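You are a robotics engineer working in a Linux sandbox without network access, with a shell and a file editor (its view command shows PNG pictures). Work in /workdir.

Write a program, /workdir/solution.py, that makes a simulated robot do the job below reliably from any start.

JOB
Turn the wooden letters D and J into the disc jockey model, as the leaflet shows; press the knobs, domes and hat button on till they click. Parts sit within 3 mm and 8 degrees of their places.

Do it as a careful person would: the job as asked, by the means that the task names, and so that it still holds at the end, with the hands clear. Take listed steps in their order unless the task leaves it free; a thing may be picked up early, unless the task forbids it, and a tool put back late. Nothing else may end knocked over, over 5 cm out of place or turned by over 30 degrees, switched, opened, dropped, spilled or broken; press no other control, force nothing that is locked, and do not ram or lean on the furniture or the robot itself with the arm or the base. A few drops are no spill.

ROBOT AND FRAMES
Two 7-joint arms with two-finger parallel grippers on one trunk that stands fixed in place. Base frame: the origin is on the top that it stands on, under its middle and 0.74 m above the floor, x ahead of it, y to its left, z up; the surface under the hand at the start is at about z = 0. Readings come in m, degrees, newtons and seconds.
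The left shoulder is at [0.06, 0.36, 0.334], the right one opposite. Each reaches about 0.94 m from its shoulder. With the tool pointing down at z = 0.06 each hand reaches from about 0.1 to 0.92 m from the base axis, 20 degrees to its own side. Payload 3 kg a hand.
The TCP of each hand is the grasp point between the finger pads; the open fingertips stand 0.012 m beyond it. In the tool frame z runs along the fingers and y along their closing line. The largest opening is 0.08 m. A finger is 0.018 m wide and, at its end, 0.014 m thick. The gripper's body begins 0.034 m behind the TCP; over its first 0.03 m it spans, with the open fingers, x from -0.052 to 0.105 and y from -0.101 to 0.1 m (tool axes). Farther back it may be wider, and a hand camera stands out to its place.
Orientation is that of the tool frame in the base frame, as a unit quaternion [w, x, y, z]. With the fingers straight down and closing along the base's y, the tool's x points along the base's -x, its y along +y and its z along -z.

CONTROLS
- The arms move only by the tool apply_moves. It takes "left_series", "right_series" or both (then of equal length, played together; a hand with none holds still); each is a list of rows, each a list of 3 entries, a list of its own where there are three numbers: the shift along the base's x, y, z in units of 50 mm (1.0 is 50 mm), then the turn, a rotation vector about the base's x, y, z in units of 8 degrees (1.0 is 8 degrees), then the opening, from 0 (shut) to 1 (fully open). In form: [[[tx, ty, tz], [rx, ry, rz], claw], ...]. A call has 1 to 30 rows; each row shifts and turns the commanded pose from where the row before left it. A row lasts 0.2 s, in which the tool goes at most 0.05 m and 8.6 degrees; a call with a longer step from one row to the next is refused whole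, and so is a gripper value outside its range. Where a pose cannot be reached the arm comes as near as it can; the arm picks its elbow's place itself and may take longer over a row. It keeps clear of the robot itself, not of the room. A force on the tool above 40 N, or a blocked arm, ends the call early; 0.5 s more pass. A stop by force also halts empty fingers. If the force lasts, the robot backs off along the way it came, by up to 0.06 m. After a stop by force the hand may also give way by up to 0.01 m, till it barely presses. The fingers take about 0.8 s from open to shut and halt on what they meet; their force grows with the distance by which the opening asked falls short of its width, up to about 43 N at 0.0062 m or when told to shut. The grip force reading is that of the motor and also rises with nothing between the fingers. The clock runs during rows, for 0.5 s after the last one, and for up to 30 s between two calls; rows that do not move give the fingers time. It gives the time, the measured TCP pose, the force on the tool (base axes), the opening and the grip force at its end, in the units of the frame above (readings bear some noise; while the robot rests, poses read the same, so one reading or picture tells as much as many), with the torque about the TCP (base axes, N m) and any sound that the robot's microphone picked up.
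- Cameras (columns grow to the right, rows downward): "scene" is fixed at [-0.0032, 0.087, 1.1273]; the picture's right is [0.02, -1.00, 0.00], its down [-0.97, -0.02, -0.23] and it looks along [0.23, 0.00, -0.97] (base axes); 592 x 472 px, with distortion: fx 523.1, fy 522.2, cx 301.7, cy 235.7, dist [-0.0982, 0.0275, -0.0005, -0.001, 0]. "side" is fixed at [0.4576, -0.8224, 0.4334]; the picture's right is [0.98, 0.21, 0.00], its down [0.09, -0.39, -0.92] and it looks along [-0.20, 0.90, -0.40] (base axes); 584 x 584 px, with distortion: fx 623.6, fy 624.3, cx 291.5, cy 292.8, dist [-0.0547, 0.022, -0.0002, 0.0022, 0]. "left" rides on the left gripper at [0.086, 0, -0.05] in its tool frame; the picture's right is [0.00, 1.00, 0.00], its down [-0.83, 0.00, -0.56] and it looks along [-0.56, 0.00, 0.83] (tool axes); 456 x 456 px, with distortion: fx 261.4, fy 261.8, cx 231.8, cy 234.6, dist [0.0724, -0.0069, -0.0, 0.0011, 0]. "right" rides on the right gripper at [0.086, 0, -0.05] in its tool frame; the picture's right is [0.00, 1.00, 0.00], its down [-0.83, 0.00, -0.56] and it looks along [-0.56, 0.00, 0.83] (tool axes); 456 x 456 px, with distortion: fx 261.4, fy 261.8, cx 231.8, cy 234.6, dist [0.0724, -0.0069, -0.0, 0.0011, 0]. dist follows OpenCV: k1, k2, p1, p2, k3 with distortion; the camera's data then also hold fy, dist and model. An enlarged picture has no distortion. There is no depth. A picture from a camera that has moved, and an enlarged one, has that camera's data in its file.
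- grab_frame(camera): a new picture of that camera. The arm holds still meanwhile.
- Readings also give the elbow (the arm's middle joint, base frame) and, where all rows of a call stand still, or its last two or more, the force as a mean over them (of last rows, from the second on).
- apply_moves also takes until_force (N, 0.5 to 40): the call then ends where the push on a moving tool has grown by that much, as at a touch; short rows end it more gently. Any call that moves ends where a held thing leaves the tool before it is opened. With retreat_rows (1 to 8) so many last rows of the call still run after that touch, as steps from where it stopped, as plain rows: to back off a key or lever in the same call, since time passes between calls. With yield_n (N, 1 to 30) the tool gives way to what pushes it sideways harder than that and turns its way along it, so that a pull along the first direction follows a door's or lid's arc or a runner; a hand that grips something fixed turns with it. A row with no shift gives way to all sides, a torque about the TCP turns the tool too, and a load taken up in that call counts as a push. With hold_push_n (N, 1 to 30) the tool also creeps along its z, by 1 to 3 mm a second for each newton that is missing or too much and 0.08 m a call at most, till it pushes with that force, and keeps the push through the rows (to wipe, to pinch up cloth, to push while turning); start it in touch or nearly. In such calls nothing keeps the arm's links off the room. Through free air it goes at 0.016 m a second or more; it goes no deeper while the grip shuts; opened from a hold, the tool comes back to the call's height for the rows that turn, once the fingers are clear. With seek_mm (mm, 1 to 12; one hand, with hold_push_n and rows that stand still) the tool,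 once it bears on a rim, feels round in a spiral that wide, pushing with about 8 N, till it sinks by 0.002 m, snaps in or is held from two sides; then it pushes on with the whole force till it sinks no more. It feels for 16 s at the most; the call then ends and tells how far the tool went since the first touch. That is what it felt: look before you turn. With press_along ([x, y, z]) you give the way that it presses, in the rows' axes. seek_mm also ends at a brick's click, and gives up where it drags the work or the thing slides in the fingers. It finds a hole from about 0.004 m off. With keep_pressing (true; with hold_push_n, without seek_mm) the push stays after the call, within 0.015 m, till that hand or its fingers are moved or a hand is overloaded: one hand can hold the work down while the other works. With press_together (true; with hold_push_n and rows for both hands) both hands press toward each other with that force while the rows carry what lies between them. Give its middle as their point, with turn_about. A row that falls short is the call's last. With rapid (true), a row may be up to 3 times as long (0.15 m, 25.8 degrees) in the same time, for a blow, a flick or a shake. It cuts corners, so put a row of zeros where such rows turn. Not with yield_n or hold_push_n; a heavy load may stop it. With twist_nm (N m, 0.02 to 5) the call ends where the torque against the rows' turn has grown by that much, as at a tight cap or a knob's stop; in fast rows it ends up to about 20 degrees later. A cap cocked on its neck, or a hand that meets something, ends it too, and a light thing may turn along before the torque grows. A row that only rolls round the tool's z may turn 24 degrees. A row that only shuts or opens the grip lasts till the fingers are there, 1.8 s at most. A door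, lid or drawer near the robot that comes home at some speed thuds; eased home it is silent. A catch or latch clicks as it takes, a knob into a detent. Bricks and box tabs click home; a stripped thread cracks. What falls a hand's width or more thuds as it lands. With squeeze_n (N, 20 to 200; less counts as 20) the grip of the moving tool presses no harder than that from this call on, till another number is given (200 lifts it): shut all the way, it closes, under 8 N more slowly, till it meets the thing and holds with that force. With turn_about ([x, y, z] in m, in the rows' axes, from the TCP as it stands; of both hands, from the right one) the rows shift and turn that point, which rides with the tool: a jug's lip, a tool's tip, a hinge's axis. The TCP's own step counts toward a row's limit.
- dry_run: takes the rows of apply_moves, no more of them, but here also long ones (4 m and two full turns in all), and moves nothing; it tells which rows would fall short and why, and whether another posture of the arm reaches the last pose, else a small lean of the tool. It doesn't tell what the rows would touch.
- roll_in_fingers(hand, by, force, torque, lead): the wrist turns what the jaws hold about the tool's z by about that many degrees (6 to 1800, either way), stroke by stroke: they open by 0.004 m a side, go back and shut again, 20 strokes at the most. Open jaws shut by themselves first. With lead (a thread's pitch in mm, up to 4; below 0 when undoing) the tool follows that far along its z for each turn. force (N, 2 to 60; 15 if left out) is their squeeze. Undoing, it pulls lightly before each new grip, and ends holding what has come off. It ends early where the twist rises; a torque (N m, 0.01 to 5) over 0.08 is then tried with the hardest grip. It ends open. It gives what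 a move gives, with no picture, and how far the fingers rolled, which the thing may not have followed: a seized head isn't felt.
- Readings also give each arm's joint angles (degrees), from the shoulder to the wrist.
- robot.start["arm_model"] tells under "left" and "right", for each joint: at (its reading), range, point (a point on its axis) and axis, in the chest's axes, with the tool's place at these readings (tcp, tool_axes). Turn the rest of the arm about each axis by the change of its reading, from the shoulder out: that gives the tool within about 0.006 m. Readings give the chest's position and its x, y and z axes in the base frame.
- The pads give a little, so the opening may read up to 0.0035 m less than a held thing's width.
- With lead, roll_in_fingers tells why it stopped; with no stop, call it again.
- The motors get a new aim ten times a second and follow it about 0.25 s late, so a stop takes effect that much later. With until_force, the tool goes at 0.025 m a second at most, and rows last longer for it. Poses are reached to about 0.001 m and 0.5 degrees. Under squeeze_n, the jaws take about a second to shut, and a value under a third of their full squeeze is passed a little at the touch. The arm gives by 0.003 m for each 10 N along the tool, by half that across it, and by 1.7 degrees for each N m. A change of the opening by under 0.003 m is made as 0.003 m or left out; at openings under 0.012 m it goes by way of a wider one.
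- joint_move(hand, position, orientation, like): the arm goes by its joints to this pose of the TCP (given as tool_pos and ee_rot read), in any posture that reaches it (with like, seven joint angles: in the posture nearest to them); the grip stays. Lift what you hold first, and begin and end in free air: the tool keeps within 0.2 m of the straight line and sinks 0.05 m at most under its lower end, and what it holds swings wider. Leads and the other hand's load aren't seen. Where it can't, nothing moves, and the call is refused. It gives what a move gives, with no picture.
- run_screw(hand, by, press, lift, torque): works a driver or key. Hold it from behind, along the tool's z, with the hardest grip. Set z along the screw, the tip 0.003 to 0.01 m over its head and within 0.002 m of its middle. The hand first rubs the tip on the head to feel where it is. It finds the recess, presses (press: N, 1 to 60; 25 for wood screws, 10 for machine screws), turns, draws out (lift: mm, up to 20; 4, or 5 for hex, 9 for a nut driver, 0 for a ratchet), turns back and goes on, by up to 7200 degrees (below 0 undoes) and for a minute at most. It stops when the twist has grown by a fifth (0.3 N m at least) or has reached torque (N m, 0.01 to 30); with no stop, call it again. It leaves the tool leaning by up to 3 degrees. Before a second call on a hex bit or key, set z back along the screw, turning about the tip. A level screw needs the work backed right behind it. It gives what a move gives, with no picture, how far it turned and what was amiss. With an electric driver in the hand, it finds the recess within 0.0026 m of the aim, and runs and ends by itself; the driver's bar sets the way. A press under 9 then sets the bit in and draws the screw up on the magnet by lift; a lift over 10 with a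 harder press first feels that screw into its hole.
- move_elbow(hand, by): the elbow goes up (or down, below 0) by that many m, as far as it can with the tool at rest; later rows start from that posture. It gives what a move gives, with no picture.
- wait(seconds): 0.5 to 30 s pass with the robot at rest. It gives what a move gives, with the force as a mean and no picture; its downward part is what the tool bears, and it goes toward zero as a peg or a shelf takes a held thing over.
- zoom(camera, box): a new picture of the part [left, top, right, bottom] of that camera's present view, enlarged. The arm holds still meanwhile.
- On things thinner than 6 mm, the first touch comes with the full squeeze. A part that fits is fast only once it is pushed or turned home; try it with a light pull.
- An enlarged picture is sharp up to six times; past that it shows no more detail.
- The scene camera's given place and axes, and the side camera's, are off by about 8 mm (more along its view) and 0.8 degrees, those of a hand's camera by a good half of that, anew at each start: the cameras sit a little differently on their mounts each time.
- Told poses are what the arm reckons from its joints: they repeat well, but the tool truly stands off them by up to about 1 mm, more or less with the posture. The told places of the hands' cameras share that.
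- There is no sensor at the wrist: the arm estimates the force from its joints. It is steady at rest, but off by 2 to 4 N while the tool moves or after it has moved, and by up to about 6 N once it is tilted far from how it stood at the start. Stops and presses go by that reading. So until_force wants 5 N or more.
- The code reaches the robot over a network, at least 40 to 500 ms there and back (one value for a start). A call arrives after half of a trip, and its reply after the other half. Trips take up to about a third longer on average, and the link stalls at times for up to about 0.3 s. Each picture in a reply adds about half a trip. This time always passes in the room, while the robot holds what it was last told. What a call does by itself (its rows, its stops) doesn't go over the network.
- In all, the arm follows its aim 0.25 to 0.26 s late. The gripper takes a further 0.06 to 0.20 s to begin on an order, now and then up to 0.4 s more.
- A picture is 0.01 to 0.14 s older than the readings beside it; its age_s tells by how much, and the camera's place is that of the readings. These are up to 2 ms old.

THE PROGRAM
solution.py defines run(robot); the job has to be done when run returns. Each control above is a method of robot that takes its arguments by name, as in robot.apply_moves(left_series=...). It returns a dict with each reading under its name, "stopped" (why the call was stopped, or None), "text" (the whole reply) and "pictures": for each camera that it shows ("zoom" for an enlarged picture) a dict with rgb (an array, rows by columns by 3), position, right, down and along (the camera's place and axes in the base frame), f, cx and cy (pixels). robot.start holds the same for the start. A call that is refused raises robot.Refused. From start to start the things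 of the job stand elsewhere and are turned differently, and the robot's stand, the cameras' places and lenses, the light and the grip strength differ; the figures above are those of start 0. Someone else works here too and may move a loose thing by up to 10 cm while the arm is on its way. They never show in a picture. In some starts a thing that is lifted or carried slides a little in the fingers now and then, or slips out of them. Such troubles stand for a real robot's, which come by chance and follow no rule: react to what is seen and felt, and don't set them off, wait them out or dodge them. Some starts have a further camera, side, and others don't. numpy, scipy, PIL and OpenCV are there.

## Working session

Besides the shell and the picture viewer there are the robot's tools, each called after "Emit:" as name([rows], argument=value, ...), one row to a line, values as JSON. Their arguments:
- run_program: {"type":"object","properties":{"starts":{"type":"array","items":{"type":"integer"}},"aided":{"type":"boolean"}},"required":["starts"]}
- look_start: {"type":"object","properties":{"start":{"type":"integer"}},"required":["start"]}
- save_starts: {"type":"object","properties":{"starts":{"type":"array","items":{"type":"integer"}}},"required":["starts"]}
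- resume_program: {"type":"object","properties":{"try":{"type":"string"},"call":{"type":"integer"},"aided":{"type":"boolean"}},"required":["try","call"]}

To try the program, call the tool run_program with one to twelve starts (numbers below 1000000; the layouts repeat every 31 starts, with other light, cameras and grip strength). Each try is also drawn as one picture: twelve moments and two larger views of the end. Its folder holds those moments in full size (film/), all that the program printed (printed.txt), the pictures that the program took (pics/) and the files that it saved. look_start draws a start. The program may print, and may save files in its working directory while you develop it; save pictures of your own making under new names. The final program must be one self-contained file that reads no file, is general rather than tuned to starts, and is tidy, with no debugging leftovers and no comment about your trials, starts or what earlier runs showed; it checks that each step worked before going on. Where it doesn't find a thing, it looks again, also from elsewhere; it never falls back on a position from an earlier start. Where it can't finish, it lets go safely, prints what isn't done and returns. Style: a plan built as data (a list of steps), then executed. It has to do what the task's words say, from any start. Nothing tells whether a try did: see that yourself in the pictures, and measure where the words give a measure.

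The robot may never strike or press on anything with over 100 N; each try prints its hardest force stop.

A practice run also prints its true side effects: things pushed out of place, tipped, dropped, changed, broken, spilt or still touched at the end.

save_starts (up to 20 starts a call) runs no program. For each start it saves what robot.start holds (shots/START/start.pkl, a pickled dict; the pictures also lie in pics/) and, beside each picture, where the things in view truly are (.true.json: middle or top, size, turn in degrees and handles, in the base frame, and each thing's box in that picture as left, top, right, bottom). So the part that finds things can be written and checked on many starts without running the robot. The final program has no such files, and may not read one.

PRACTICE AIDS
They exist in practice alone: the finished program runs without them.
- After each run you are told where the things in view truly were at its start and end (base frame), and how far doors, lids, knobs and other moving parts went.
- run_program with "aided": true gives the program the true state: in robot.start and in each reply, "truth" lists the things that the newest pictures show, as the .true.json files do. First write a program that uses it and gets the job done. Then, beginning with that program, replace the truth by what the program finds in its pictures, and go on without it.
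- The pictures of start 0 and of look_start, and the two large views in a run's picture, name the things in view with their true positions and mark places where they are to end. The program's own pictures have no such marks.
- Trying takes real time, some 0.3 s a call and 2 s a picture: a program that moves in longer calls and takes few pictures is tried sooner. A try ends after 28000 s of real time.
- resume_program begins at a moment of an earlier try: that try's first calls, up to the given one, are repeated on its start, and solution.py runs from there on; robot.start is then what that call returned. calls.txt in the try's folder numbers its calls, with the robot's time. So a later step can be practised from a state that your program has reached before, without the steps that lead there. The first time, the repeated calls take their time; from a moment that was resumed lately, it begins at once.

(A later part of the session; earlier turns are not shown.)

```bash
cd /workdir && cat src/60_hand.py src/35_space.py
```

```text
# ----------------------------------------------------------------------------
# A hand with its arm and its camera
# ----------------------------------------------------------------------------

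ROW_TIME, ROW_SHIFT, ROW_TURN, MAX_ROWS = 0.2, 0.05, 8 * DEG, 30
TOOL_DOWN = np.diag([-1.0, 1.0, -1.0])
GUARD_FORCE = 10
PAD_GIVE = 0.0042


class Setback(Exception):
    """Something didn't go as planned; the step may be tried again."""


class NoWay(Setback):
    """A setback that casts no doubt on where things are."""


class Hand:
    def __init__(self, cell, side):
        start = cell.robot.start
        self.cell, self.side = cell, side
        self.chain = Chain(side, start)
        self.camera = Camera()
        self.optics = start['pictures'][side]
        self.asked_opening = start[f'{side}_gripper_width']
        self.load = None     # the part between the fingers as last seen, with its pose in the tool frame
        self.gripped = None  # the same as it was gripped, or as it came to rest after a slide
        self.load_width, self.load_in_doubt = 0.0, False
        self.misfits = 0     # how often the load was pushed at its peg
        self.parked = self.calibrated = False
        self.lane = None     # the lane that was entered last
        self.trail = []      # the poses by which the hand gets back into free air, the last one first
        self.shunned = []    # tool poses at which something went wrong
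        self.offsets = []    # of the camera's told place from the tool's, in the base frame
        height = (self.optics['position'] - carry(self.told_pose, CAMERA_MOUNT[:3, 3]))[2]
        self.inset = height / self.optics['along'][2] if abs(height) > 0.7 * MM else 0  # the same, along its view
        self.drift = np.eye(4)  # from the tool's pose as read to its pose as the last picture gives it

    def reading(self, name):
        return np.array(self.cell.reply[f'{self.side}_{name}'], float)

    @property
    def other(self):
        return next(hand for hand in self.cell.hands if hand is not self)

    @property
    def q(self):
        return self.chain.from_reading(self.reading('joint angles'))

    @property
    def pose(self):
        return self.told_pose @ self.drift

    @property
    def told_pose(self):
        return frame(Rotation.from_quat(np.roll(self.reading('ee_rot'), -1)).as_matrix(), self.reading('tool_pos'))

    @property
    def opening(self):
        return float(self.reading('gripper_width'))

    def balls(self, q=None):
        return np.c_[self.chain.balls(self.chain.links(self.q if q is None else q)), BALL_RADIUS]

    def riding_balls(self):
        """Balls in the tool frame round the fingers and what they hold."""
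        return np.vstack([finger_balls(self.opening)] + ([load_balls(self.load)] if self.load else []))

    def fingers(self, pose):
        return finger_bodies(FINGER, pose, self.opening)

    # -- seeing

    def snap(self, box):
        """An enlarged picture, placed in the same frame as the arm's own readings."""
        picture = dict(self.cell.call('zoom', camera=self.side, box=[float(b) for b in box])['pictures']['zoom'])
        picture['position'] = picture['position'] - self.inset * np.array(picture['along'])
        if len(self.offsets) < 24:
            self.offsets.append(picture['position'] - carry(self.told_pose, CAMERA_MOUNT[:3, 3]))
        picture['position'] = picture['position'] - np.mean(self.offsets, 0)
        view = View(picture, self.camera, balls=np.vstack([self.balls()[BALL_LINK < 5], self.other.balls()]))
        self.drift = inverse(self.told_pose) @ view.tool
        view.riders = self.fingers(view.tool) + self.other.fingers(self.other.pose) + [Body(HAND_BLOCKS, self.other.pose)]
        view.riders += [hand.load.moved(hand.pose) for hand in (self.other, self) if hand.load]
        return view

    def zoom_on(self, points, margin):
        """A picture of points with a margin round them."""
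        local = carry(inverse(self.pose @ CAMERA_MOUNT @ self.camera.correction), points)
        flat = local[:, :2] / np.maximum(local[:, 2:], 0.02)
        flat *= 1 + self.optics['dist'][0] * np.minimum(np.sum(flat ** 2, 1, keepdims=True), 2)
        size = min(self.optics['rgb'].shape[:2])
        pixels = np.clip(flat * self.optics['f'] + [self.optics['cx'], self.optics['cy']], 0, size)
        half = np.ptp(pixels, axis=0).max() / 2 + margin * self.optics['f'] / max(np.median(local[:, 2]), 0.05)
        half = np.clip(half, size / 12, size / 2)
        middle = np.clip((pixels.min(0) + pixels.max(0)) / 2, half, size - half)
        return self.snap([*(middle - half), *(middle + half)])

    def tiles(self, count):
        step = min(self.optics['rgb'].shape[:2]) / count
        return [self.snap(np.array([i, j, i + 1, j + 1]) * step) for i in range(count) for j in range(count)]

    def calibrate(self):
        """Finds how the camera sits on the hand from the fingers, at two openings."""
        sightings = []
        for opening in (0.02, MAX_OPENING):
            self.grip(opening)
            for index, finger in enumerate(self.fingers(self.pose)):
                view = self.zoom_on(carry(finger.pose, [[0, 0.007, 0]]), 0.023)
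                sightings.append((view, self.fingers(view.tool)))
                view.riders = []
        fits = []
        for depth in (0, -9 * MM, 9 * MM):
            self.camera.correction = frame(pos=depth * Z)
            for reaches in ((9, 6, 4, 2.5), (3, 1.5, 0.8, 0.4, 0.4)):
                fit = fit_edges(sightings, prior=spread(0.05, 0.01), reaches=reaches, wobble=0.05, blur=0.25, learn=True)
                self.camera.correction = fit.lesson[0]
            fits.append(fit)
        fit = max(fits, key=lambda fit: fit.share)
        self.camera.correction, self.camera.covariance = fit.lesson[0], fit.lesson[1] * 2
        whites = []
        for view, fingers in sightings:
            pixels = np.argwhere(np.ones(view.size // 8)) * 8
            for finger in fingers:
                _, normals, colours = trace_body(finger, view.eye, view.rays(pixels))
                facing = (colours == WHITE) & (normals @ finger.pose[:3, :3].T @ view.tool[:3, 0] > 0.7)
                whites.append(view.raw[tuple(pixels[facing].T[::-1])] + 1.0)
        whites = np.vstack(whites)
        self.camera.gain = np.float32(np.median(whites.mean(1, keepdims=True) / whites, 0).clip(0.85, 1.18))
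        self.calibrated = True

    # -- moving

    def rows(self, shift, rotation, count):
        claw = float(np.clip(self.asked_opening / MAX_OPENING, 0, 1))
        return [[(shift / count / ROW_SHIFT).tolist(), (rotation / count / ROW_TURN).tolist(), claw]] * count

    def command(self, name, **arguments):
        """Moves the arm, and notices if its load has gone."""
        self.parked, self.cell.active = False, self
        reply = self.cell.call(name, **arguments)
        if reply['stopped'] and arguments.get('until_force') not in (5, 9, 18, 31): say('   stopped', self.side, reply['stopped'], self.pose[:3, 3].round(3), self.reading('contact_force'), self.q.round(2))  #D
        if self.load and self.opening < self.load_width - PAD_GIVE:
            self.load = None
            raise Setback(f'a part has slipped out of the {self.side} hand')
        return reply

    def play(self, rows, **options):
        return self.command('apply_moves', **{f'{self.side}_series': rows}, **options)

    def grip(self, opening):
        self.asked_opening = min(opening, MAX_OPENING)
        return self.play(self.rows(np.zeros(3), np.zeros(3), 1))

    def glide(self, goal, speed=0.15, **options):
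        """Moves the tool straight to a pose; gives the reason if the move was stopped."""
        shift, rotation = steps_between(self.pose, goal)
        count = max(1, int(np.ceil(max(norm(shift) / (speed * ROW_TIME), norm(rotation) / (0.8 * ROW_TURN)))))
        rows = self.rows(shift, rotation, count)
        for first in range(0, count, MAX_ROWS):
            stopped = self.play(rows[first:first + MAX_ROWS], **options)['stopped']
            if stopped:
                return stopped

    def creep(self, goal):
        """Moves slowly along a lane, where nothing should be in the way."""
        self.trail.append(self.pose)
        if self.glide(goal, 0.025, until_force=GUARD_FORCE) or gap(self.pose, goal)[0] > 3 * MM:
            raise Setback(f'the {self.side} hand met something')

    def back_out(self):
        """Follows the trail into free air, gently at first."""
        stops = 0
        while self.trail and stops < 4:
            goal = self.trail[-1]
            distance = gap(self.pose, goal)[0]
            if distance > 15 * MM and (stops or len(self.trail) > 1):
                self.glide(between(self.pose, goal, 6 * MM / distance), 0.015)
            if self.glide(goal, 0.06 / (1 + stops)):
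                stops += 1
            else:
                self.trail.pop()

    def can_follow(self, space, way):
        rows = [self.rows(*steps_between(a, b), 1)[0] for a, b in zip([self.pose] + way, way)]
        trial = self.cell.call('dry_run', **{f'{self.side}_series': rows})
        cost = follow_ways(self.chain, space, self.q[None], [way], 0.003)[1][0]
        if cost > 1 or 'every row is in reach' not in trial['text']: say('   dry', trial['text'], cost, self.q.round(2))  #D
        return np.isfinite(cost) and 'every row is in reach' in trial['text']

    def enter(self, lane):
        """Goes to the entry of a lane, in a posture from which the arm can follow it."""
        self.other.park(lane.part.centre)
        self.lane, self.cell.active = lane, self
        space, tried = self.cell.space(self), []
        for q in lane.postures:
            if len(tried) < 5 and all(travel_of(q, other) > 0.12 for other in tried):
                tried.append(q)
                inward = [*lane.ways[0][::-1], lane.pose, *lane.ways[1]]
                if self.travel(space, q) and self.can_follow(space, inward):
                    return
        self.cell.refusals += 1
        raise NoWay(f'the {self.side} arm finds no way there')

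    def postures(self, space, poses, costs, extra, samples=24):
        """Postures clear of everything that reach any of the poses, with the pose's index, the best first."""
        q, valid = self.chain.solve(poses, samples)
        valid &= self.chain.margin(q) > 6 * DEG
        which, q = np.nonzero(valid)[0], q[valid]
        order = np.argsort(np.asarray(costs)[which] + self.chain.awkwardness(q) + 0.3 * travel_of(q, self.q))[:3000]
        for batch in np.array_split(order, len(order) // 100 + 1):
            if len(batch):
                room, own = space.arm_gaps(self.chain, q[batch], extra)
                yield from ((q[i], which[i]) for i in batch[(room > 0.015) & (own > 0.04)])

    def swing_to(self, q):
        """Goes to a posture by the joints; tells whether the controller agreed."""
        pose = self.chain.tool(q)
        try:
            reply = self.command('joint_move', hand=self.side, position=pose[:3, 3].tolist(),
                                 orientation=np.roll(Rotation.from_matrix(pose[:3, :3]).as_quat(), 1).tolist(),
                                 like=self.chain.to_reading(q))
        except self.cell.robot.Refused:
            return False
        if reply['stopped']:
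            raise Setback(f'the {self.side} arm was stopped on its way: {reply["stopped"]}')
        return True

    def edge_to(self, space, q):
        """Goes most of the way to a posture by the joints and the rest by rows, which may pass nearer to the robot."""
        start = self.q
        for rest in (0.2, 0.45):
            near = q + (start - q) * min(1, rest / travel_of(start, q))
            if travel_of(start, near) < 0.01 or self.swing_to(near):
                way = list(self.chain.tool(np.linspace(near, q, 4)[1:]))
                return (travel_of(self.q, near) < 0.2 and self.can_follow(space, way)
                        and not any(self.glide(pose, 0.08) for pose in way))
        return False

    def travel(self, space, goal):
        """Goes to a posture through free air; tells whether it got there."""
        route = find_route(self.chain, space, self.q, goal, self.riding_balls(), self.cell.rng)
        return route is not None and all(
            (self.swing_to(q) or self.edge_to(space, q)) and travel_of(self.q, q) < 0.45 for q in route)

    def go_to_any(self, poses, costs):
        """Goes to the best of several tool poses; gives its index, or None."""
        space, tried = self.cell.space(self), []
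        for q, index in self.postures(space, poses, costs, self.riding_balls()):
            if all(travel_of(q, other) > 0.15 for other in tried):
                if self.travel(space, q):
                    return index
                tried.append(q)
                if len(tried) == 6:
                    break

    def rest_postures(self):
        """Folded high over the shoulder, the most outward first, then with the upper arm twisted; a load stays over the table."""
        outward = 1 if self.side == 'left' else -1
        return np.array([(outward * (heading - twist), lean, outward * twist, bend, 0, 92, roll)
                         for twist, lean, bend in ((0, -43, -129), (40, -25, -112), (75, -20, -105))
                         for heading in range(15 if self.load else 75, -16, -15) for roll in (0, 90, -90)]) * DEG

    def headroom(self, q, work):
        """How far, as far as it matters, a posture keeps from the air over a place where the other hand works."""
        column = np.r_[work[:2], 0] + np.outer((0.25, 0.32, 0.39), UP)
        gaps = norm(self.chain.balls(self.chain.links(q))[..., None, :] - column) - BALL_RADIUS[:, None]
        return np.minimum(gaps.min((-1, -2)), 0.12)

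    def rest_posture(self, work):
        cell = self.cell
        space = Space(cell.mounts + cell.furniture, cell.cloth, cell.corner - cell.doubt, np.array([[9.0, 0, 0, 0]]))
        q = self.rest_postures()
        room = np.minimum(space.arm_gaps(self.chain, q, self.riding_balls())[0], 0.035)
        return q[np.argmax(5 * room + self.headroom(q, work) - 0.003 * np.abs(q[:, 2]))]

    def park(self, work=X):
        """Takes the arm out of the way of the other, which is to work at a place."""
        goal = self.rest_posture(work)
        if not self.parked or self.headroom(self.q, work) < self.headroom(goal, work) - 0.02:
            if not any(self.travel(self.cell.space(self), goal) for _ in range(2)) and not self.parked:
                poses = shifted(self.chain.tool(goal), self.cell.rng.normal(0, 0.03, (20, 3)))
                if self.go_to_any(poses, np.zeros(len(poses))) is None:
                    raise NoWay(f'the {self.side} arm finds no way to its rest')
            self.parked = True


def camera_poses(point, directions, distances, leans):
    """Tool poses from which the camera sees a point from the given directions, so many degrees off the tool's z."""
    poses, origins = [], []
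    for index, direction in enumerate(directions):
        for lean in leans:
            upright_rot = rot_onto(turn(1, -lean * DEG) @ Z, -direction)
            rots = rot_of(np.outer(np.arange(12) * 30 * DEG, direction)) @ upright_rot
            for distance in distances:
                poses.append(frame(rots, point + distance * direction - rots @ CAMERA_MOUNT[:3, 3]))
                origins += [(index, distance)] * 12
    poses, origins = np.concatenate(poses), np.array(origins)
    return poses, origins[:, 0].astype(int), origins[:, 1]

# ----------------------------------------------------------------------------
# Free space and routes through it
# ----------------------------------------------------------------------------

MAX_OPENING = 0.08
TRAVEL_HEIGHT = 0.095  # above any loose part, wherever it may have been put
# Boxes (low, high) in the tool frame; those of a finger count y from its pad outward.
HAND_BOXES = np.array([
    [(-0.02, -0.102, -0.055), (0.02, 0.102, -0.0335)], [(-0.032, -0.104, -0.105), (0.032, 0.104, -0.055)],
    [(0.074, -0.014, -0.08), (0.113, 0.014, -0.046)], [(0.03, -0.007, -0.095), (0.08, 0.007, -0.055)],
    [(-0.053, -0.018, -0.086), (-0.02, 0.018, -0.0435)]])
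FINGER_BOXES = np.array([
    [(-0.009, 0, -0.006), (0.009, 0.0145, 0.012)], [(-0.0098, 0, -0.02), (0.0098, 0.0215, -0.006)],
    [(-0.0105, 0, -0.034), (0.0105, 0.0265, -0.02)]])
CORNERS = np.array(list(itertools.product((0, 1), repeat=3)))


def box_corners(boxes):
    return (boxes[:, :1] + CORNERS * (boxes[:, 1:] - boxes[:, :1])).reshape(-1, 3)


HAND_BLOCKS, FINGER_BLOCKS = (Kind(painted('white', *(box_corners(box[None]) / MM for box in boxes)))
                              for boxes in (HAND_BOXES, FINGER_BOXES))


def finger_balls(opening):
    return np.array([(0, s * (opening / 2 + y), z, r) for s in (1, -1)
                     for y, z, r in ((0.007, 0.003, 0.013), (0.013, -0.02, 0.016))])


def load_balls(load):
    cloud = load.cloud
    cells = cloud[np.unique(np.round(cloud / 0.016), axis=0, return_index=True)[1]]
    return np.c_[cells, np.full(len(cells), 0.012)]


def hand_bodies(pose, opening):
    return [Body(HAND_BLOCKS, pose)] + finger_bodies(FINGER_BLOCKS, pose, opening)


def finger_bodies(kind, pose, opening):
    return [Body(kind, pose @ frame(turn(2, angle)) @ frame(pos=opening / 2 * Y)) for angle in (0, np.pi)]


def hand_distances(points, pose, opening):
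    """The least distance from points to the fingers, and to the rest of the hand, exact up to a centimetre."""
    x, y, z = pose[:3, :3].T.astype(np.float32) @ points.T - (pose[:3, 3] @ pose[:3, :3]).astype(np.float32)[:, None]
    y = np.abs(y)
    by_finger = (np.abs(x) < 0.02) & (z < 0.022) & (z > -0.044) & (y < opening / 2 + 0.036)
    by_hand = (z < -0.023) & (z > -0.115) & (x > -0.063) & (x < 0.123) & (y < 0.114)
    return [box_distance(np.c_[x[near], y[near] - inset, z[near]][:, None], boxes[:, 0], boxes[:, 1]).min(initial=0.01)
            for near, inset, boxes in ((by_finger, opening / 2, FINGER_BOXES), (by_hand, 0, HAND_BOXES))]


class Space:
    """What one arm has to keep clear of: bodies, loose points, the table, two walls and the other arm's balls."""

    def __init__(self, bodies, points, corner, other_balls):
        self.bodies, self.corner, self.other_balls = bodies, corner[:2], other_balls
        self.points = np.vstack([points] + [body.cloud for body in bodies]).astype(np.float32)

    @cached_property
    def tree(self):
        return cKDTree(self.points)

    def bounds_gap(self, points):
        return np.minimum(points[..., 2], (self.corner - points[..., :2]).min(-1))

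    def arm_gaps(self, chain, q, extra=None):
        """Gaps of the arm to the room and to the robot; extra balls on the tool bring the hand into the first."""
        links = chain.links(q)
        centres, riders = chain.balls(links), finger_balls(0.04) if extra is None else extra
        balls = np.concatenate([centres, carry(links[:, 8], riders[:, :3])], 1)
        radii = np.r_[BALL_RADIUS, riders[:, 3]]
        i, j = np.nonzero(np.c_[SELF_PAIRS, np.repeat(BALL_LINK[:, None] <= 4, len(riders), 1)])
        own = (norm(balls[:, i] - balls[:, j]) - BALL_RADIUS[i] - radii[j]).min(-1)
        moving = np.r_[~ON_SHOULDER, np.ones(len(riders), bool)]
        other = self.other_balls
        square = ((balls[:, moving] ** 2).sum(-1)[..., None] + (other[:, :3] ** 2).sum(-1)
                  - 2 * balls[:, moving] @ other[:, :3].T)
        own = np.minimum(own, (np.sqrt(np.maximum(square, 0)) - other[:, 3] - radii[moving, None]).min((1, 2)))
        if extra is None:
            moving &= np.r_[~ON_HAND, np.zeros(len(riders), bool)]
        near = np.minimum(self.tree.query(balls[:, moving], distance_upper_bound=0.11)[0], self.bounds_gap(balls[:, moving]))
        return (near - radii[moving]).min(-1), own

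    def clear_above(self, pose, extra):
        """The pose raised until the hand, with extra balls on it, is in free air."""
        balls, lifts = np.vstack([BALLS[BALL_LINK == 8, 1:], extra]), np.arange(0, 0.2, 0.01)
        centres = carry(pose, balls[:, :3]) + lifts[:, None, None] * UP
        gaps = np.minimum(self.tree.query(centres, distance_upper_bound=0.08)[0], centres[..., 2] - TRAVEL_HEIGHT + 0.015)
        return shifted(pose, lifts[np.argmax(np.minimum((gaps - balls[:, 3]).min(1), 0.015))] * UP)

    def hand_gaps(self, pose, opening):
        """The gaps of the fingers and of the hand's body to the surroundings, exact up to a centimetre."""
        tips = box_corners(FINGER_BOXES) + Y * opening / 2
        tips, hand = carry(pose, np.vstack([tips, tips * [1, -1, 1]])), carry(pose, box_corners(HAND_BOXES))
        gaps = np.minimum([self.bounds_gap(tips).min(), self.bounds_gap(hand).min()],
                          hand_distances(self.points, pose, opening))
        for body in self.bodies:
            if body.shape.radius > 0.06:
                gaps[0] = min(gaps[0], body.shape.depth(carry(inverse(body.pose), tips)).min())
        return gaps


def travel_of(a, b):
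    """Roughly how far, in metres, the arm's far end sweeps between two postures."""
    return np.abs(a - b) @ [0.6, 0.6, 0.45, 0.45, 0.25, 0.25, 0.12]


def find_route(chain, space, start, goal, extra, rng):
    """Postures to pass from start to goal over the table, straight in the joints from each to the next, or None."""
    def lowest(q):
        hand = np.vstack([BALLS[ON_HAND, 1:], extra])
        return (carry(chain.tool(q), hand[:, :3])[..., 2] - hand[:, 3]).min(-1)

    ends = np.array([start, goal])
    end_places = chain.tool(ends)[:, :3, 3]
    end_gaps, end_own = space.arm_gaps(chain, ends, extra)
    end_gaps, least_own = np.minimum(end_gaps, 0.012) - 0.003, min(0.03, end_own.min() - 0.004)
    least_height = min(TRAVEL_HEIGHT, lowest(ends).min()) - 0.01
    near_corner = np.minimum([0.1, space.corner[1] - TABLE[1] + 0.15], end_places[:, :2].min(0) - 0.04)

    def free_share(a, b):
        q = np.linspace(a, b, int(travel_of(a, b) / 0.03) + 3)
        places = chain.tool(q)[:, :3, 3]
        need = np.minimum(0.03, (end_gaps + 0.15 * norm(places[:, None] - end_places)).min(1))
        room, own = space.arm_gaps(chain, q, extra)
        strays = (lowest(q) < least_height) | np.any(places[:, :2] < near_corner, 1)
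        blocked = np.nonzero((room < need) | (own < least_own) | strays)[0]
        return 1.0 if not len(blocked) else max(0, blocked[0] - 1) / len(q)

    def free(a, b):
        return free_share(a, b) == 1

    def raised():
        for height in (0.05, 0.1, 0.17, 0.25):
            lifted, fine = chain.follow(ends, shifted(chain.tool(ends), height * UP))
            middle = ends.mean(0, keepdims=True)
            middle, middle_fine = chain.follow(middle, shifted(chain.tool(middle), height * UP))
            for vias, usable in ((middle, middle_fine[0]), (lifted[:1], fine[0]), (lifted[1:], fine[1]),
                                 (lifted, fine.all())):
                path = [start, *vias, goal]
                if usable and all(free(a, b) for a, b in zip(path, path[1:])):
                    return path

    def grown():
        trees = [[[start]], [[goal]]]
        for attempt in range(400):
            aim = ends[0] + rng.random() * (ends[1] - ends[0]) if attempt % 3 else chain.rest
            aim = np.clip(aim + rng.normal(0, 0.3 + attempt / 300, 7), chain.low + 0.05, chain.high - 0.05)
            tips = {}
            for side in (attempt % 2, 1 - attempt % 2):
                branch = min(trees[side], key=lambda b: travel_of(b[-1], aim))
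                share = free_share(branch[-1], aim)
                if share == 0:
                    break
                aim = branch[-1] + share * (aim - branch[-1])
                tips[side] = branch + [aim]
                trees[side].append(tips[side])
                if len(tips) == 2 and share == 1:
                    return tips[0] + tips[1][-2::-1]

    path = [start, goal] if free(start, goal) else raised() or grown()
    if path is None:
        return None
    short, i = [start], 0
    while i < len(path) - 1:
        i = next((j for j in range(len(path) - 1, i + 1, -1) if free(path[i], path[j])), i + 1)
        short.append(path[i])
    return [q for a, b in zip(short, short[1:]) for q in gentle_legs(chain, a, b)]


def gentle_legs(chain, a, b):
    """Splits a joint move until the tool neither swings wide of the straight line nor dips."""
    places = chain.tool(np.linspace(a, b, 11))[:, :3, 3]
    if (norm(places - np.linspace(places[0], places[-1], 11)).max() < 0.12
            and places[:, 2].min() > min(places[0, 2], places[-1, 2]) - 0.03):
        return [b]
    return gentle_legs(chain, a, (a + b) / 2) + gentle_legs(chain, (a + b) / 2, b)
```

```bash
cd /workdir && cat src/78_moves.py
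```

```text
# ----------------------------------------------------------------------------
# Planning the moves of a part
# ----------------------------------------------------------------------------

EASY = 1.3        # a move that costs less is taken without looking for a better one
STOP_COST = 2.0   # of putting a part down and taking it again
HASTY = 0.6       # a search with so much haste takes about the first way that it finds
TIP_COST = 0.7    # of letting it drop the last bit into its rest
YAWS = frame(turn(2, np.arange(12) * 30 * DEG))
HOVER = 0.007
LONGEST_PUSH = 0.038  # a part that is pushed further without a new look slips off the fingertip


@dataclass
class Target:
    """Poses at one place, any of which will do for a part, each with the cost of what remains from there."""
    poses: np.ndarray
    costs: np.ndarray
    final: bool = False


@dataclass
class Move:
    cost: float = np.inf
    hand: Hand = None
    part: Body = None
    lanes: list = None  # where it is taken and where it is left
    target: Target = None


def cheapest(moves):
    return min(moves, key=lambda move: move.cost, default=Move())


def takings_of(cell, part, least_gap=LEAST_GAP, shift=0 * X):
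    """The sites of those hands that can take a part as it lies, or after a shift; the better placed first."""
    poses = shifted(cell.settled(part), shift) @ part.kind.symmetries
    sites = (Site(hand, part, poses, grasps_of(part.kind), False, least_gap) for hand in cell.hands_for(part.centre))
    return [site for site in sites if best_lanes([site], haste=HASTY)[1]]


def leaving(taking, target):
    """The site at which a part, taken at another, is left at a target."""
    return Site(taking.hand, taking.part, target.poses, taking.grasps, True, LEAST_GAP, taking.barred + target.costs)


def plan_move(takings, target, limit=np.inf):
    """The best way to bring a part to a target in one grasp, if it costs less than a limit."""
    best = Move()
    for taking in takings:
        if best.cost > target.costs.min() + EASY:
            cost, lanes = best_lanes([taking, leaving(taking, target)], min(best.cost, limit))
            best = cheapest([best, Move(cost, taking.hand, taking.part, lanes, target)])
    return best


def resting_poses(spot, rest):
    return shifted(YAWS @ rest, spot + 0.3 * MM * UP)


def stopover(cell, part, spot, rest, target):
    """A rest on a spot as a target, in those turns from which one more grasp leads to the next target; or None."""
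    costs = np.full(len(YAWS), np.inf)
    for hand in cell.hands_for(spot):
        taking = Site(hand, part, resting_poses(spot, rest), grasps_of(part.kind), False)
        sites = [taking, leaving(taking, target)]
        while (found := best_lanes(sites, costs.min() + 1.5, 300, HASTY))[1]:
            index = taking.parts.index(found[1][0].part)
            costs[index], taking.costs[:, index] = min(costs[index], found[0]), np.inf
    usable, releases = np.isfinite(costs), [rest, *part.kind.tipped(rest)]
    if usable.any():
        return Target(np.concatenate([resting_poses(spot, release)[usable] for release in releases]),
                      np.concatenate([costs[usable] + STOP_COST + TIP_COST * (release is not rest) for release in releases]))


def plan_way(cell, takings, goal, direct=True):
    """The first move of the cheapest way to a goal, with up to two stops on the table."""
    part, best, targets = takings[0].part, plan_move(takings, goal) if direct else Move(), [goal]
    rests = [rest for rest in part.kind.rests if rest[2, 2] > -0.5]
    for count in (1, 2):
        stops = []
        for target, spot, rest in itertools.product(targets, cell.free_spots(part), rests):
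            if best.cost > count * (STOP_COST + 2 * EASY):
                if stop := stopover(cell, part, spot, rest, target):
                    stops.append(stop)
                    best = cheapest([best, plan_move(takings, stop, best.cost)])
        targets = sorted(stops, key=lambda stop: stop.costs.min())[:1]
    return best


def final_target(cell, step):
    poses = step.body(cell.model[0]).pose @ step.kind.symmetries
    return Target(poses, np.zeros(len(poses)), final=True)


def choose_move(cell, step, parts, least_gap):
    """The move that brings a step on, with any of some parts."""
    goal, options = final_target(cell, step), [takings for part in parts if (takings := takings_of(cell, part, least_gap))]
    move = cheapest(plan_move(takings, goal, EASY + STOP_COST * (1 + cell.stops[step])) for takings in options)
    return move if move.lanes else cheapest(plan_way(cell, takings, goal) for takings in options)


def last_step_for(part):
    return next(step for step in PLAN[::-1] if step.kind is part.kind)


def plan_aside(cell, part):
    """A move that puts a part on a free spot until its turn comes."""
    takings = takings_of(cell, part)
    return plan_way(cell, takings, final_target(cell, last_step_for(part)), direct=False) if takings else Move()


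def gets_hemmed_in(cell, part):
    """Whether a part would be out of reach behind the model by the time that it is needed."""
    earlier = PLAN[:PLAN.index(last_step_for(part))]
    if norm(part.centre - cell.model[0].centre) > 0.25 or len(earlier) < 2:
        return False
    with cell.supposing(cell.model[:1] + [step.body(cell.model[0]) for step in earlier],
                        [other for other in cell.loose if last_step_for(other) not in earlier]):
        return not takings_of(cell, part)


def blockers(cell, step, parts):
    """The other loose parts that bar the best move for a step."""
    with cell.supposing(cell.model, parts):
        lanes = choose_move(cell, step, parts, LEAST_GAP).lanes or []
    places = [(place, lane.width + SLACK) for lane in lanes for way in lane.ways
              for start, end in zip([lane.pose, *way], way) for place in (start, *stations(start, end, 0.018))]
    return [other for other in cell.loose if other not in parts
            and any(np.isinf(tightness(hand_distances(other.cloud, *place), LEAST_GAP)) for place in places)]


def lane_to(hand, target):
    """The lane along which a hand can leave its load at a target, or None."""
    grasp = Grasps.single(inverse(hand.load.pose), hand.load_width)
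    for least_gap in (LEAST_GAP, -1 * MM):
        lanes = best_lanes([Site(hand, hand.load, target.poses, grasp, True, least_gap, target.costs)])[1]
        if lanes:
            return lanes[0]


def lane_aside(hand):
    """A lane that leaves the load on a free spot: on a face if that can be, else as it hangs from the fingers."""
    hanging = hand.load.moved(frame(TOOL_DOWN))
    lowest = min(hanging.cloud[:, 2].min(), -FINGER_BOXES[0, 1, 2] - 2 * MM)
    rests = [] if hand.load_in_doubt else [rest for rest in hand.load.kind.rests if rest[2, 2] > -0.5]
    for rest in rests + [shifted(hanging.pose, -lowest * UP)]:
        for spot in hand.cell.free_spots(hand.load, 4):
            if lane := lane_to(hand, Target(resting_poses(spot, rest), np.zeros(len(YAWS)))):
                return lane
    raise NoWay('there is no room to put the part down')


def touches(part, point):
    """Ways to hold the shut fingertips just over a point on a part, as grasps without a width."""
    tips, found = FINGER_BOXES[0, 1] * np.array([(1, 1, 1), (1, -1, 1), (-1, 1, 1), (-1, -1, 1)]), []
    for group, angles in enumerate(itertools.product(range(0, 360, 15), range(-45, 46, 15), (-12, 0, 12))):
        yaw, lean, roll = np.array(angles) * DEG
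        rot = turn(2, yaw) @ TOOL_DOWN @ turn(1, lean) @ turn(0, roll)
        pose = frame(rot, point - rot @ tips[tips @ rot[2] < (tips @ rot[2]).min() + 0.1 * MM].mean(0))
        if min(hand_distances(part.cloud, pose, 0)) > -3 * MM:
            found.append((inverse(part.pose) @ shifted(pose, HOVER * UP), 0.0, 1.5 * abs(lean) + 5 * abs(roll), group))
    return Grasps(*map(np.array, zip(*found)))


def plan_press(cell, part):
    """A way to press on the top of a round part."""
    grasps, best = touches(part, carry(part.pose, part.shape.high[2] * Z)), Move()
    for hand in cell.hands_for(part.centre):
        cost, lanes = best_lanes([Site(hand, part, part.pose[None], grasps, False)], best.cost - 0.3)
        best = cheapest([best, Move(cost, hand, part, lanes)])
    if not best.lanes:
        raise NoWay('there is no way to press on the part')
    return best


def free_slides(cell, part):
    """Distinct shifts by which a part can slide without running into anything; to the roomiest place first."""
    points, slides = part.cloud[spread_out(part.cloud, 80)], []
    others = cell.near(part.centre, without=[part])
    cloth = cKDTree(np.vstack([cell.cloth, UP]))
    tall = np.vstack([cell.cloth] + [body.cloud for body in others])
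    tall = cKDTree(np.vstack([tall[tall[:, 2] > 0.03], UP])[:, :2])

    def off_feet(shifts):
        return np.min([norm((part.centre + shifts - hand.chain.shoulder)[:, :2]) for hand in cell.hands], 0) - 0.15

    for direction in turn(2, np.arange(24) * 15 * DEG) @ X:
        shifts = np.outer(np.arange(0, 0.121, 0.005), direction)
        swept = points + shifts[:, None]
        gaps = np.array([cloth.query(swept)[0].min(1)]
                        + [body.shape.depth(carry(inverse(body.pose), swept)).min(1) for body in others])
        free = np.all(gaps > np.minimum(gaps[:, :1], 2 * MM) - 1 * MM, 0) & cell.on_table(part.centre + shifts, 0.05)
        free &= off_feet(shifts) > min(off_feet(shifts)[0], 0.06) - 2 * MM
        slides += list(shifts[np.logical_and.accumulate(free)][4::3])
    slides = np.reshape(slides, (-1, 3))
    merits = np.minimum(tall.query((part.centre + slides)[:, :2])[0], off_feet(slides)).clip(max=0.12) - 0.3 * norm(slides)
    merits += cell.rng.normal(0, 0.05 * cell.whim, len(slides))
    while np.isfinite(merits).any():
        best = slides[merits.argmax()]
        merits[norm(slides - best) < 0.35 * norm(best)] = -np.inf
        yield best


def last_passage(points, boxes, way):
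    """How far points have to go along a way until the last has left some boxes, and which point that is."""
    times = (boxes[:, :, None] - points) / np.where(np.abs(way) < 1e-6, 1e-6, way)
    entries, exits = times.min(1).max(-1), times.max(1).min(-1)
    exits = np.where(entries < exits, exits, -np.inf).max(0)
    return exits.max(), exits.argmax()


def pushes(part, slide):
    """Ways to hold a fingertip low behind a part, the hand shut or wide open, as grasps. Square on and central is cheap."""
    way, points, found = unit(slide), part.cloud[spread_out(part.cloud, 200)], []
    middle = np.r_[carry(part.pose, part.kind.middle)[:2], points[:, 2].min()]
    pair, finger = FINGER_BOXES.copy(), FINGER_BOXES + MAX_OPENING / 2 * Y
    pair[:, 0, 1] = -pair[:, 1, 1]
    pushers = [(0, pair, 0)] + [(MAX_OPENING, np.sort(finger * [1, side, 1], 1), side * roll * DEG)
                                for side in (1, -1) for roll in (0, 15)]
    ways = itertools.product(np.arange(24) * 15 * DEG, np.arange(-45, 46, 15) * DEG, pushers)
    for group, (yaw, lean, (opening, boxes, roll)) in enumerate(ways):
        rot = turn(2, np.arctan2(way[1], way[0]) + yaw) @ TOOL_DOWN @ turn(1, lean) @ turn(0, roll)
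        tip = box_corners(boxes[:1]) @ rot.T
        tip = tip[tip[:, 2] < tip[:, 2].min() + 0.1 * MM].mean(0)
        for aside, height in itertools.product((0, 0.01, -0.01), (2.5 * MM, 8.5 * MM)):
            place = middle + aside * np.cross(UP, way) + height * UP - tip
            (clear, _), (firm, contact) = (last_passage((points - place) @ rot, boxes + [[-margin], [margin]], way @ rot)
                                           for margin in (3 * MM, -2 * MM))
            if firm > max(clear - 0.4 * norm(slide), -1):
                cost = (abs(np.sin(2 * yaw)) + 60 * abs(aside) + 50 * height + 0.5 * bool(opening) + 20 * (clear - firm)
                        + 2 * abs(roll) + 60 * max(0, points[contact, 2] - middle[2] - 0.02))
                found.append((inverse(part.pose) @ frame(rot, place - clear * way), opening - SLACK, cost, group))
    return Grasps(*map(np.array, zip(*found)))


def plan_slide(cell, part, slide):
    """The best way to push a part by a given shift."""
    lying = Body(part.kind, cell.settled(part))
    grasps, best = pushes(lying, slide), Move()
    for hand in cell.hands_for(part.centre):
        cost, lanes = best_lanes([Site(hand, part, lying.pose[None], grasps, False, slide=slide)], best.cost - 0.5, 800, 0.2)
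        best = cheapest([best, Move(cost, hand, part, lanes)])
    return best


def plan_nudge(cell, part):
    """A push over the first stretch of a way to where a part can be taken; failing that, of any free way."""
    def slides():
        others = []
        for slide in itertools.islice(free_slides(cell, part), 24):
            if takings_of(cell, part, shift=slide):
                yield slide
            else:
                others.append(slide)
        yield from others

    tried = []
    for slide in slides():
        if all(angle_between(slide, other) > 5 * DEG for other in tried):
            tried.append(slide)
            if (move := plan_slide(cell, part, unit(slide) * min(norm(slide) + 3 * MM, LONGEST_PUSH))).lanes:
                return move
    return Move()


def plan_rescue(cell, step):
    """A move that brings out a part of a later step which the growing model would hem in, if there is one."""
    for part in cell.loose:
        if part.kind is not step.kind and part not in cell.vetted and cell.rescues < 6:
            cell.vetted.append(part)
            if gets_hemmed_in(cell, part):
                cell.rescues += 1
                move = plan_aside(cell, part)
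                move = move if move.lanes else plan_nudge(cell, part)
                if move.lanes:
                    return move


def plan_fetch(cell, step, parts):
    """The move for one of some parts; failing that, one that makes room for it, or one that passes by a hair."""
    move = choose_move(cell, step, parts, LEAST_GAP)
    if not move.lanes and cell.attempts[step] % 4 < 3:
        move = cheapest(plan_aside(cell, other) for other in blockers(cell, step, parts))
        move = move if move.lanes else cheapest(plan_nudge(cell, part) for part in parts)
    move = move if move.lanes else choose_move(cell, step, parts, -1.5 * MM)
    if not move.lanes:
        cell.attempts[step] += 4  #D
        raise Setback('there is no way to take the part')
    return move
```

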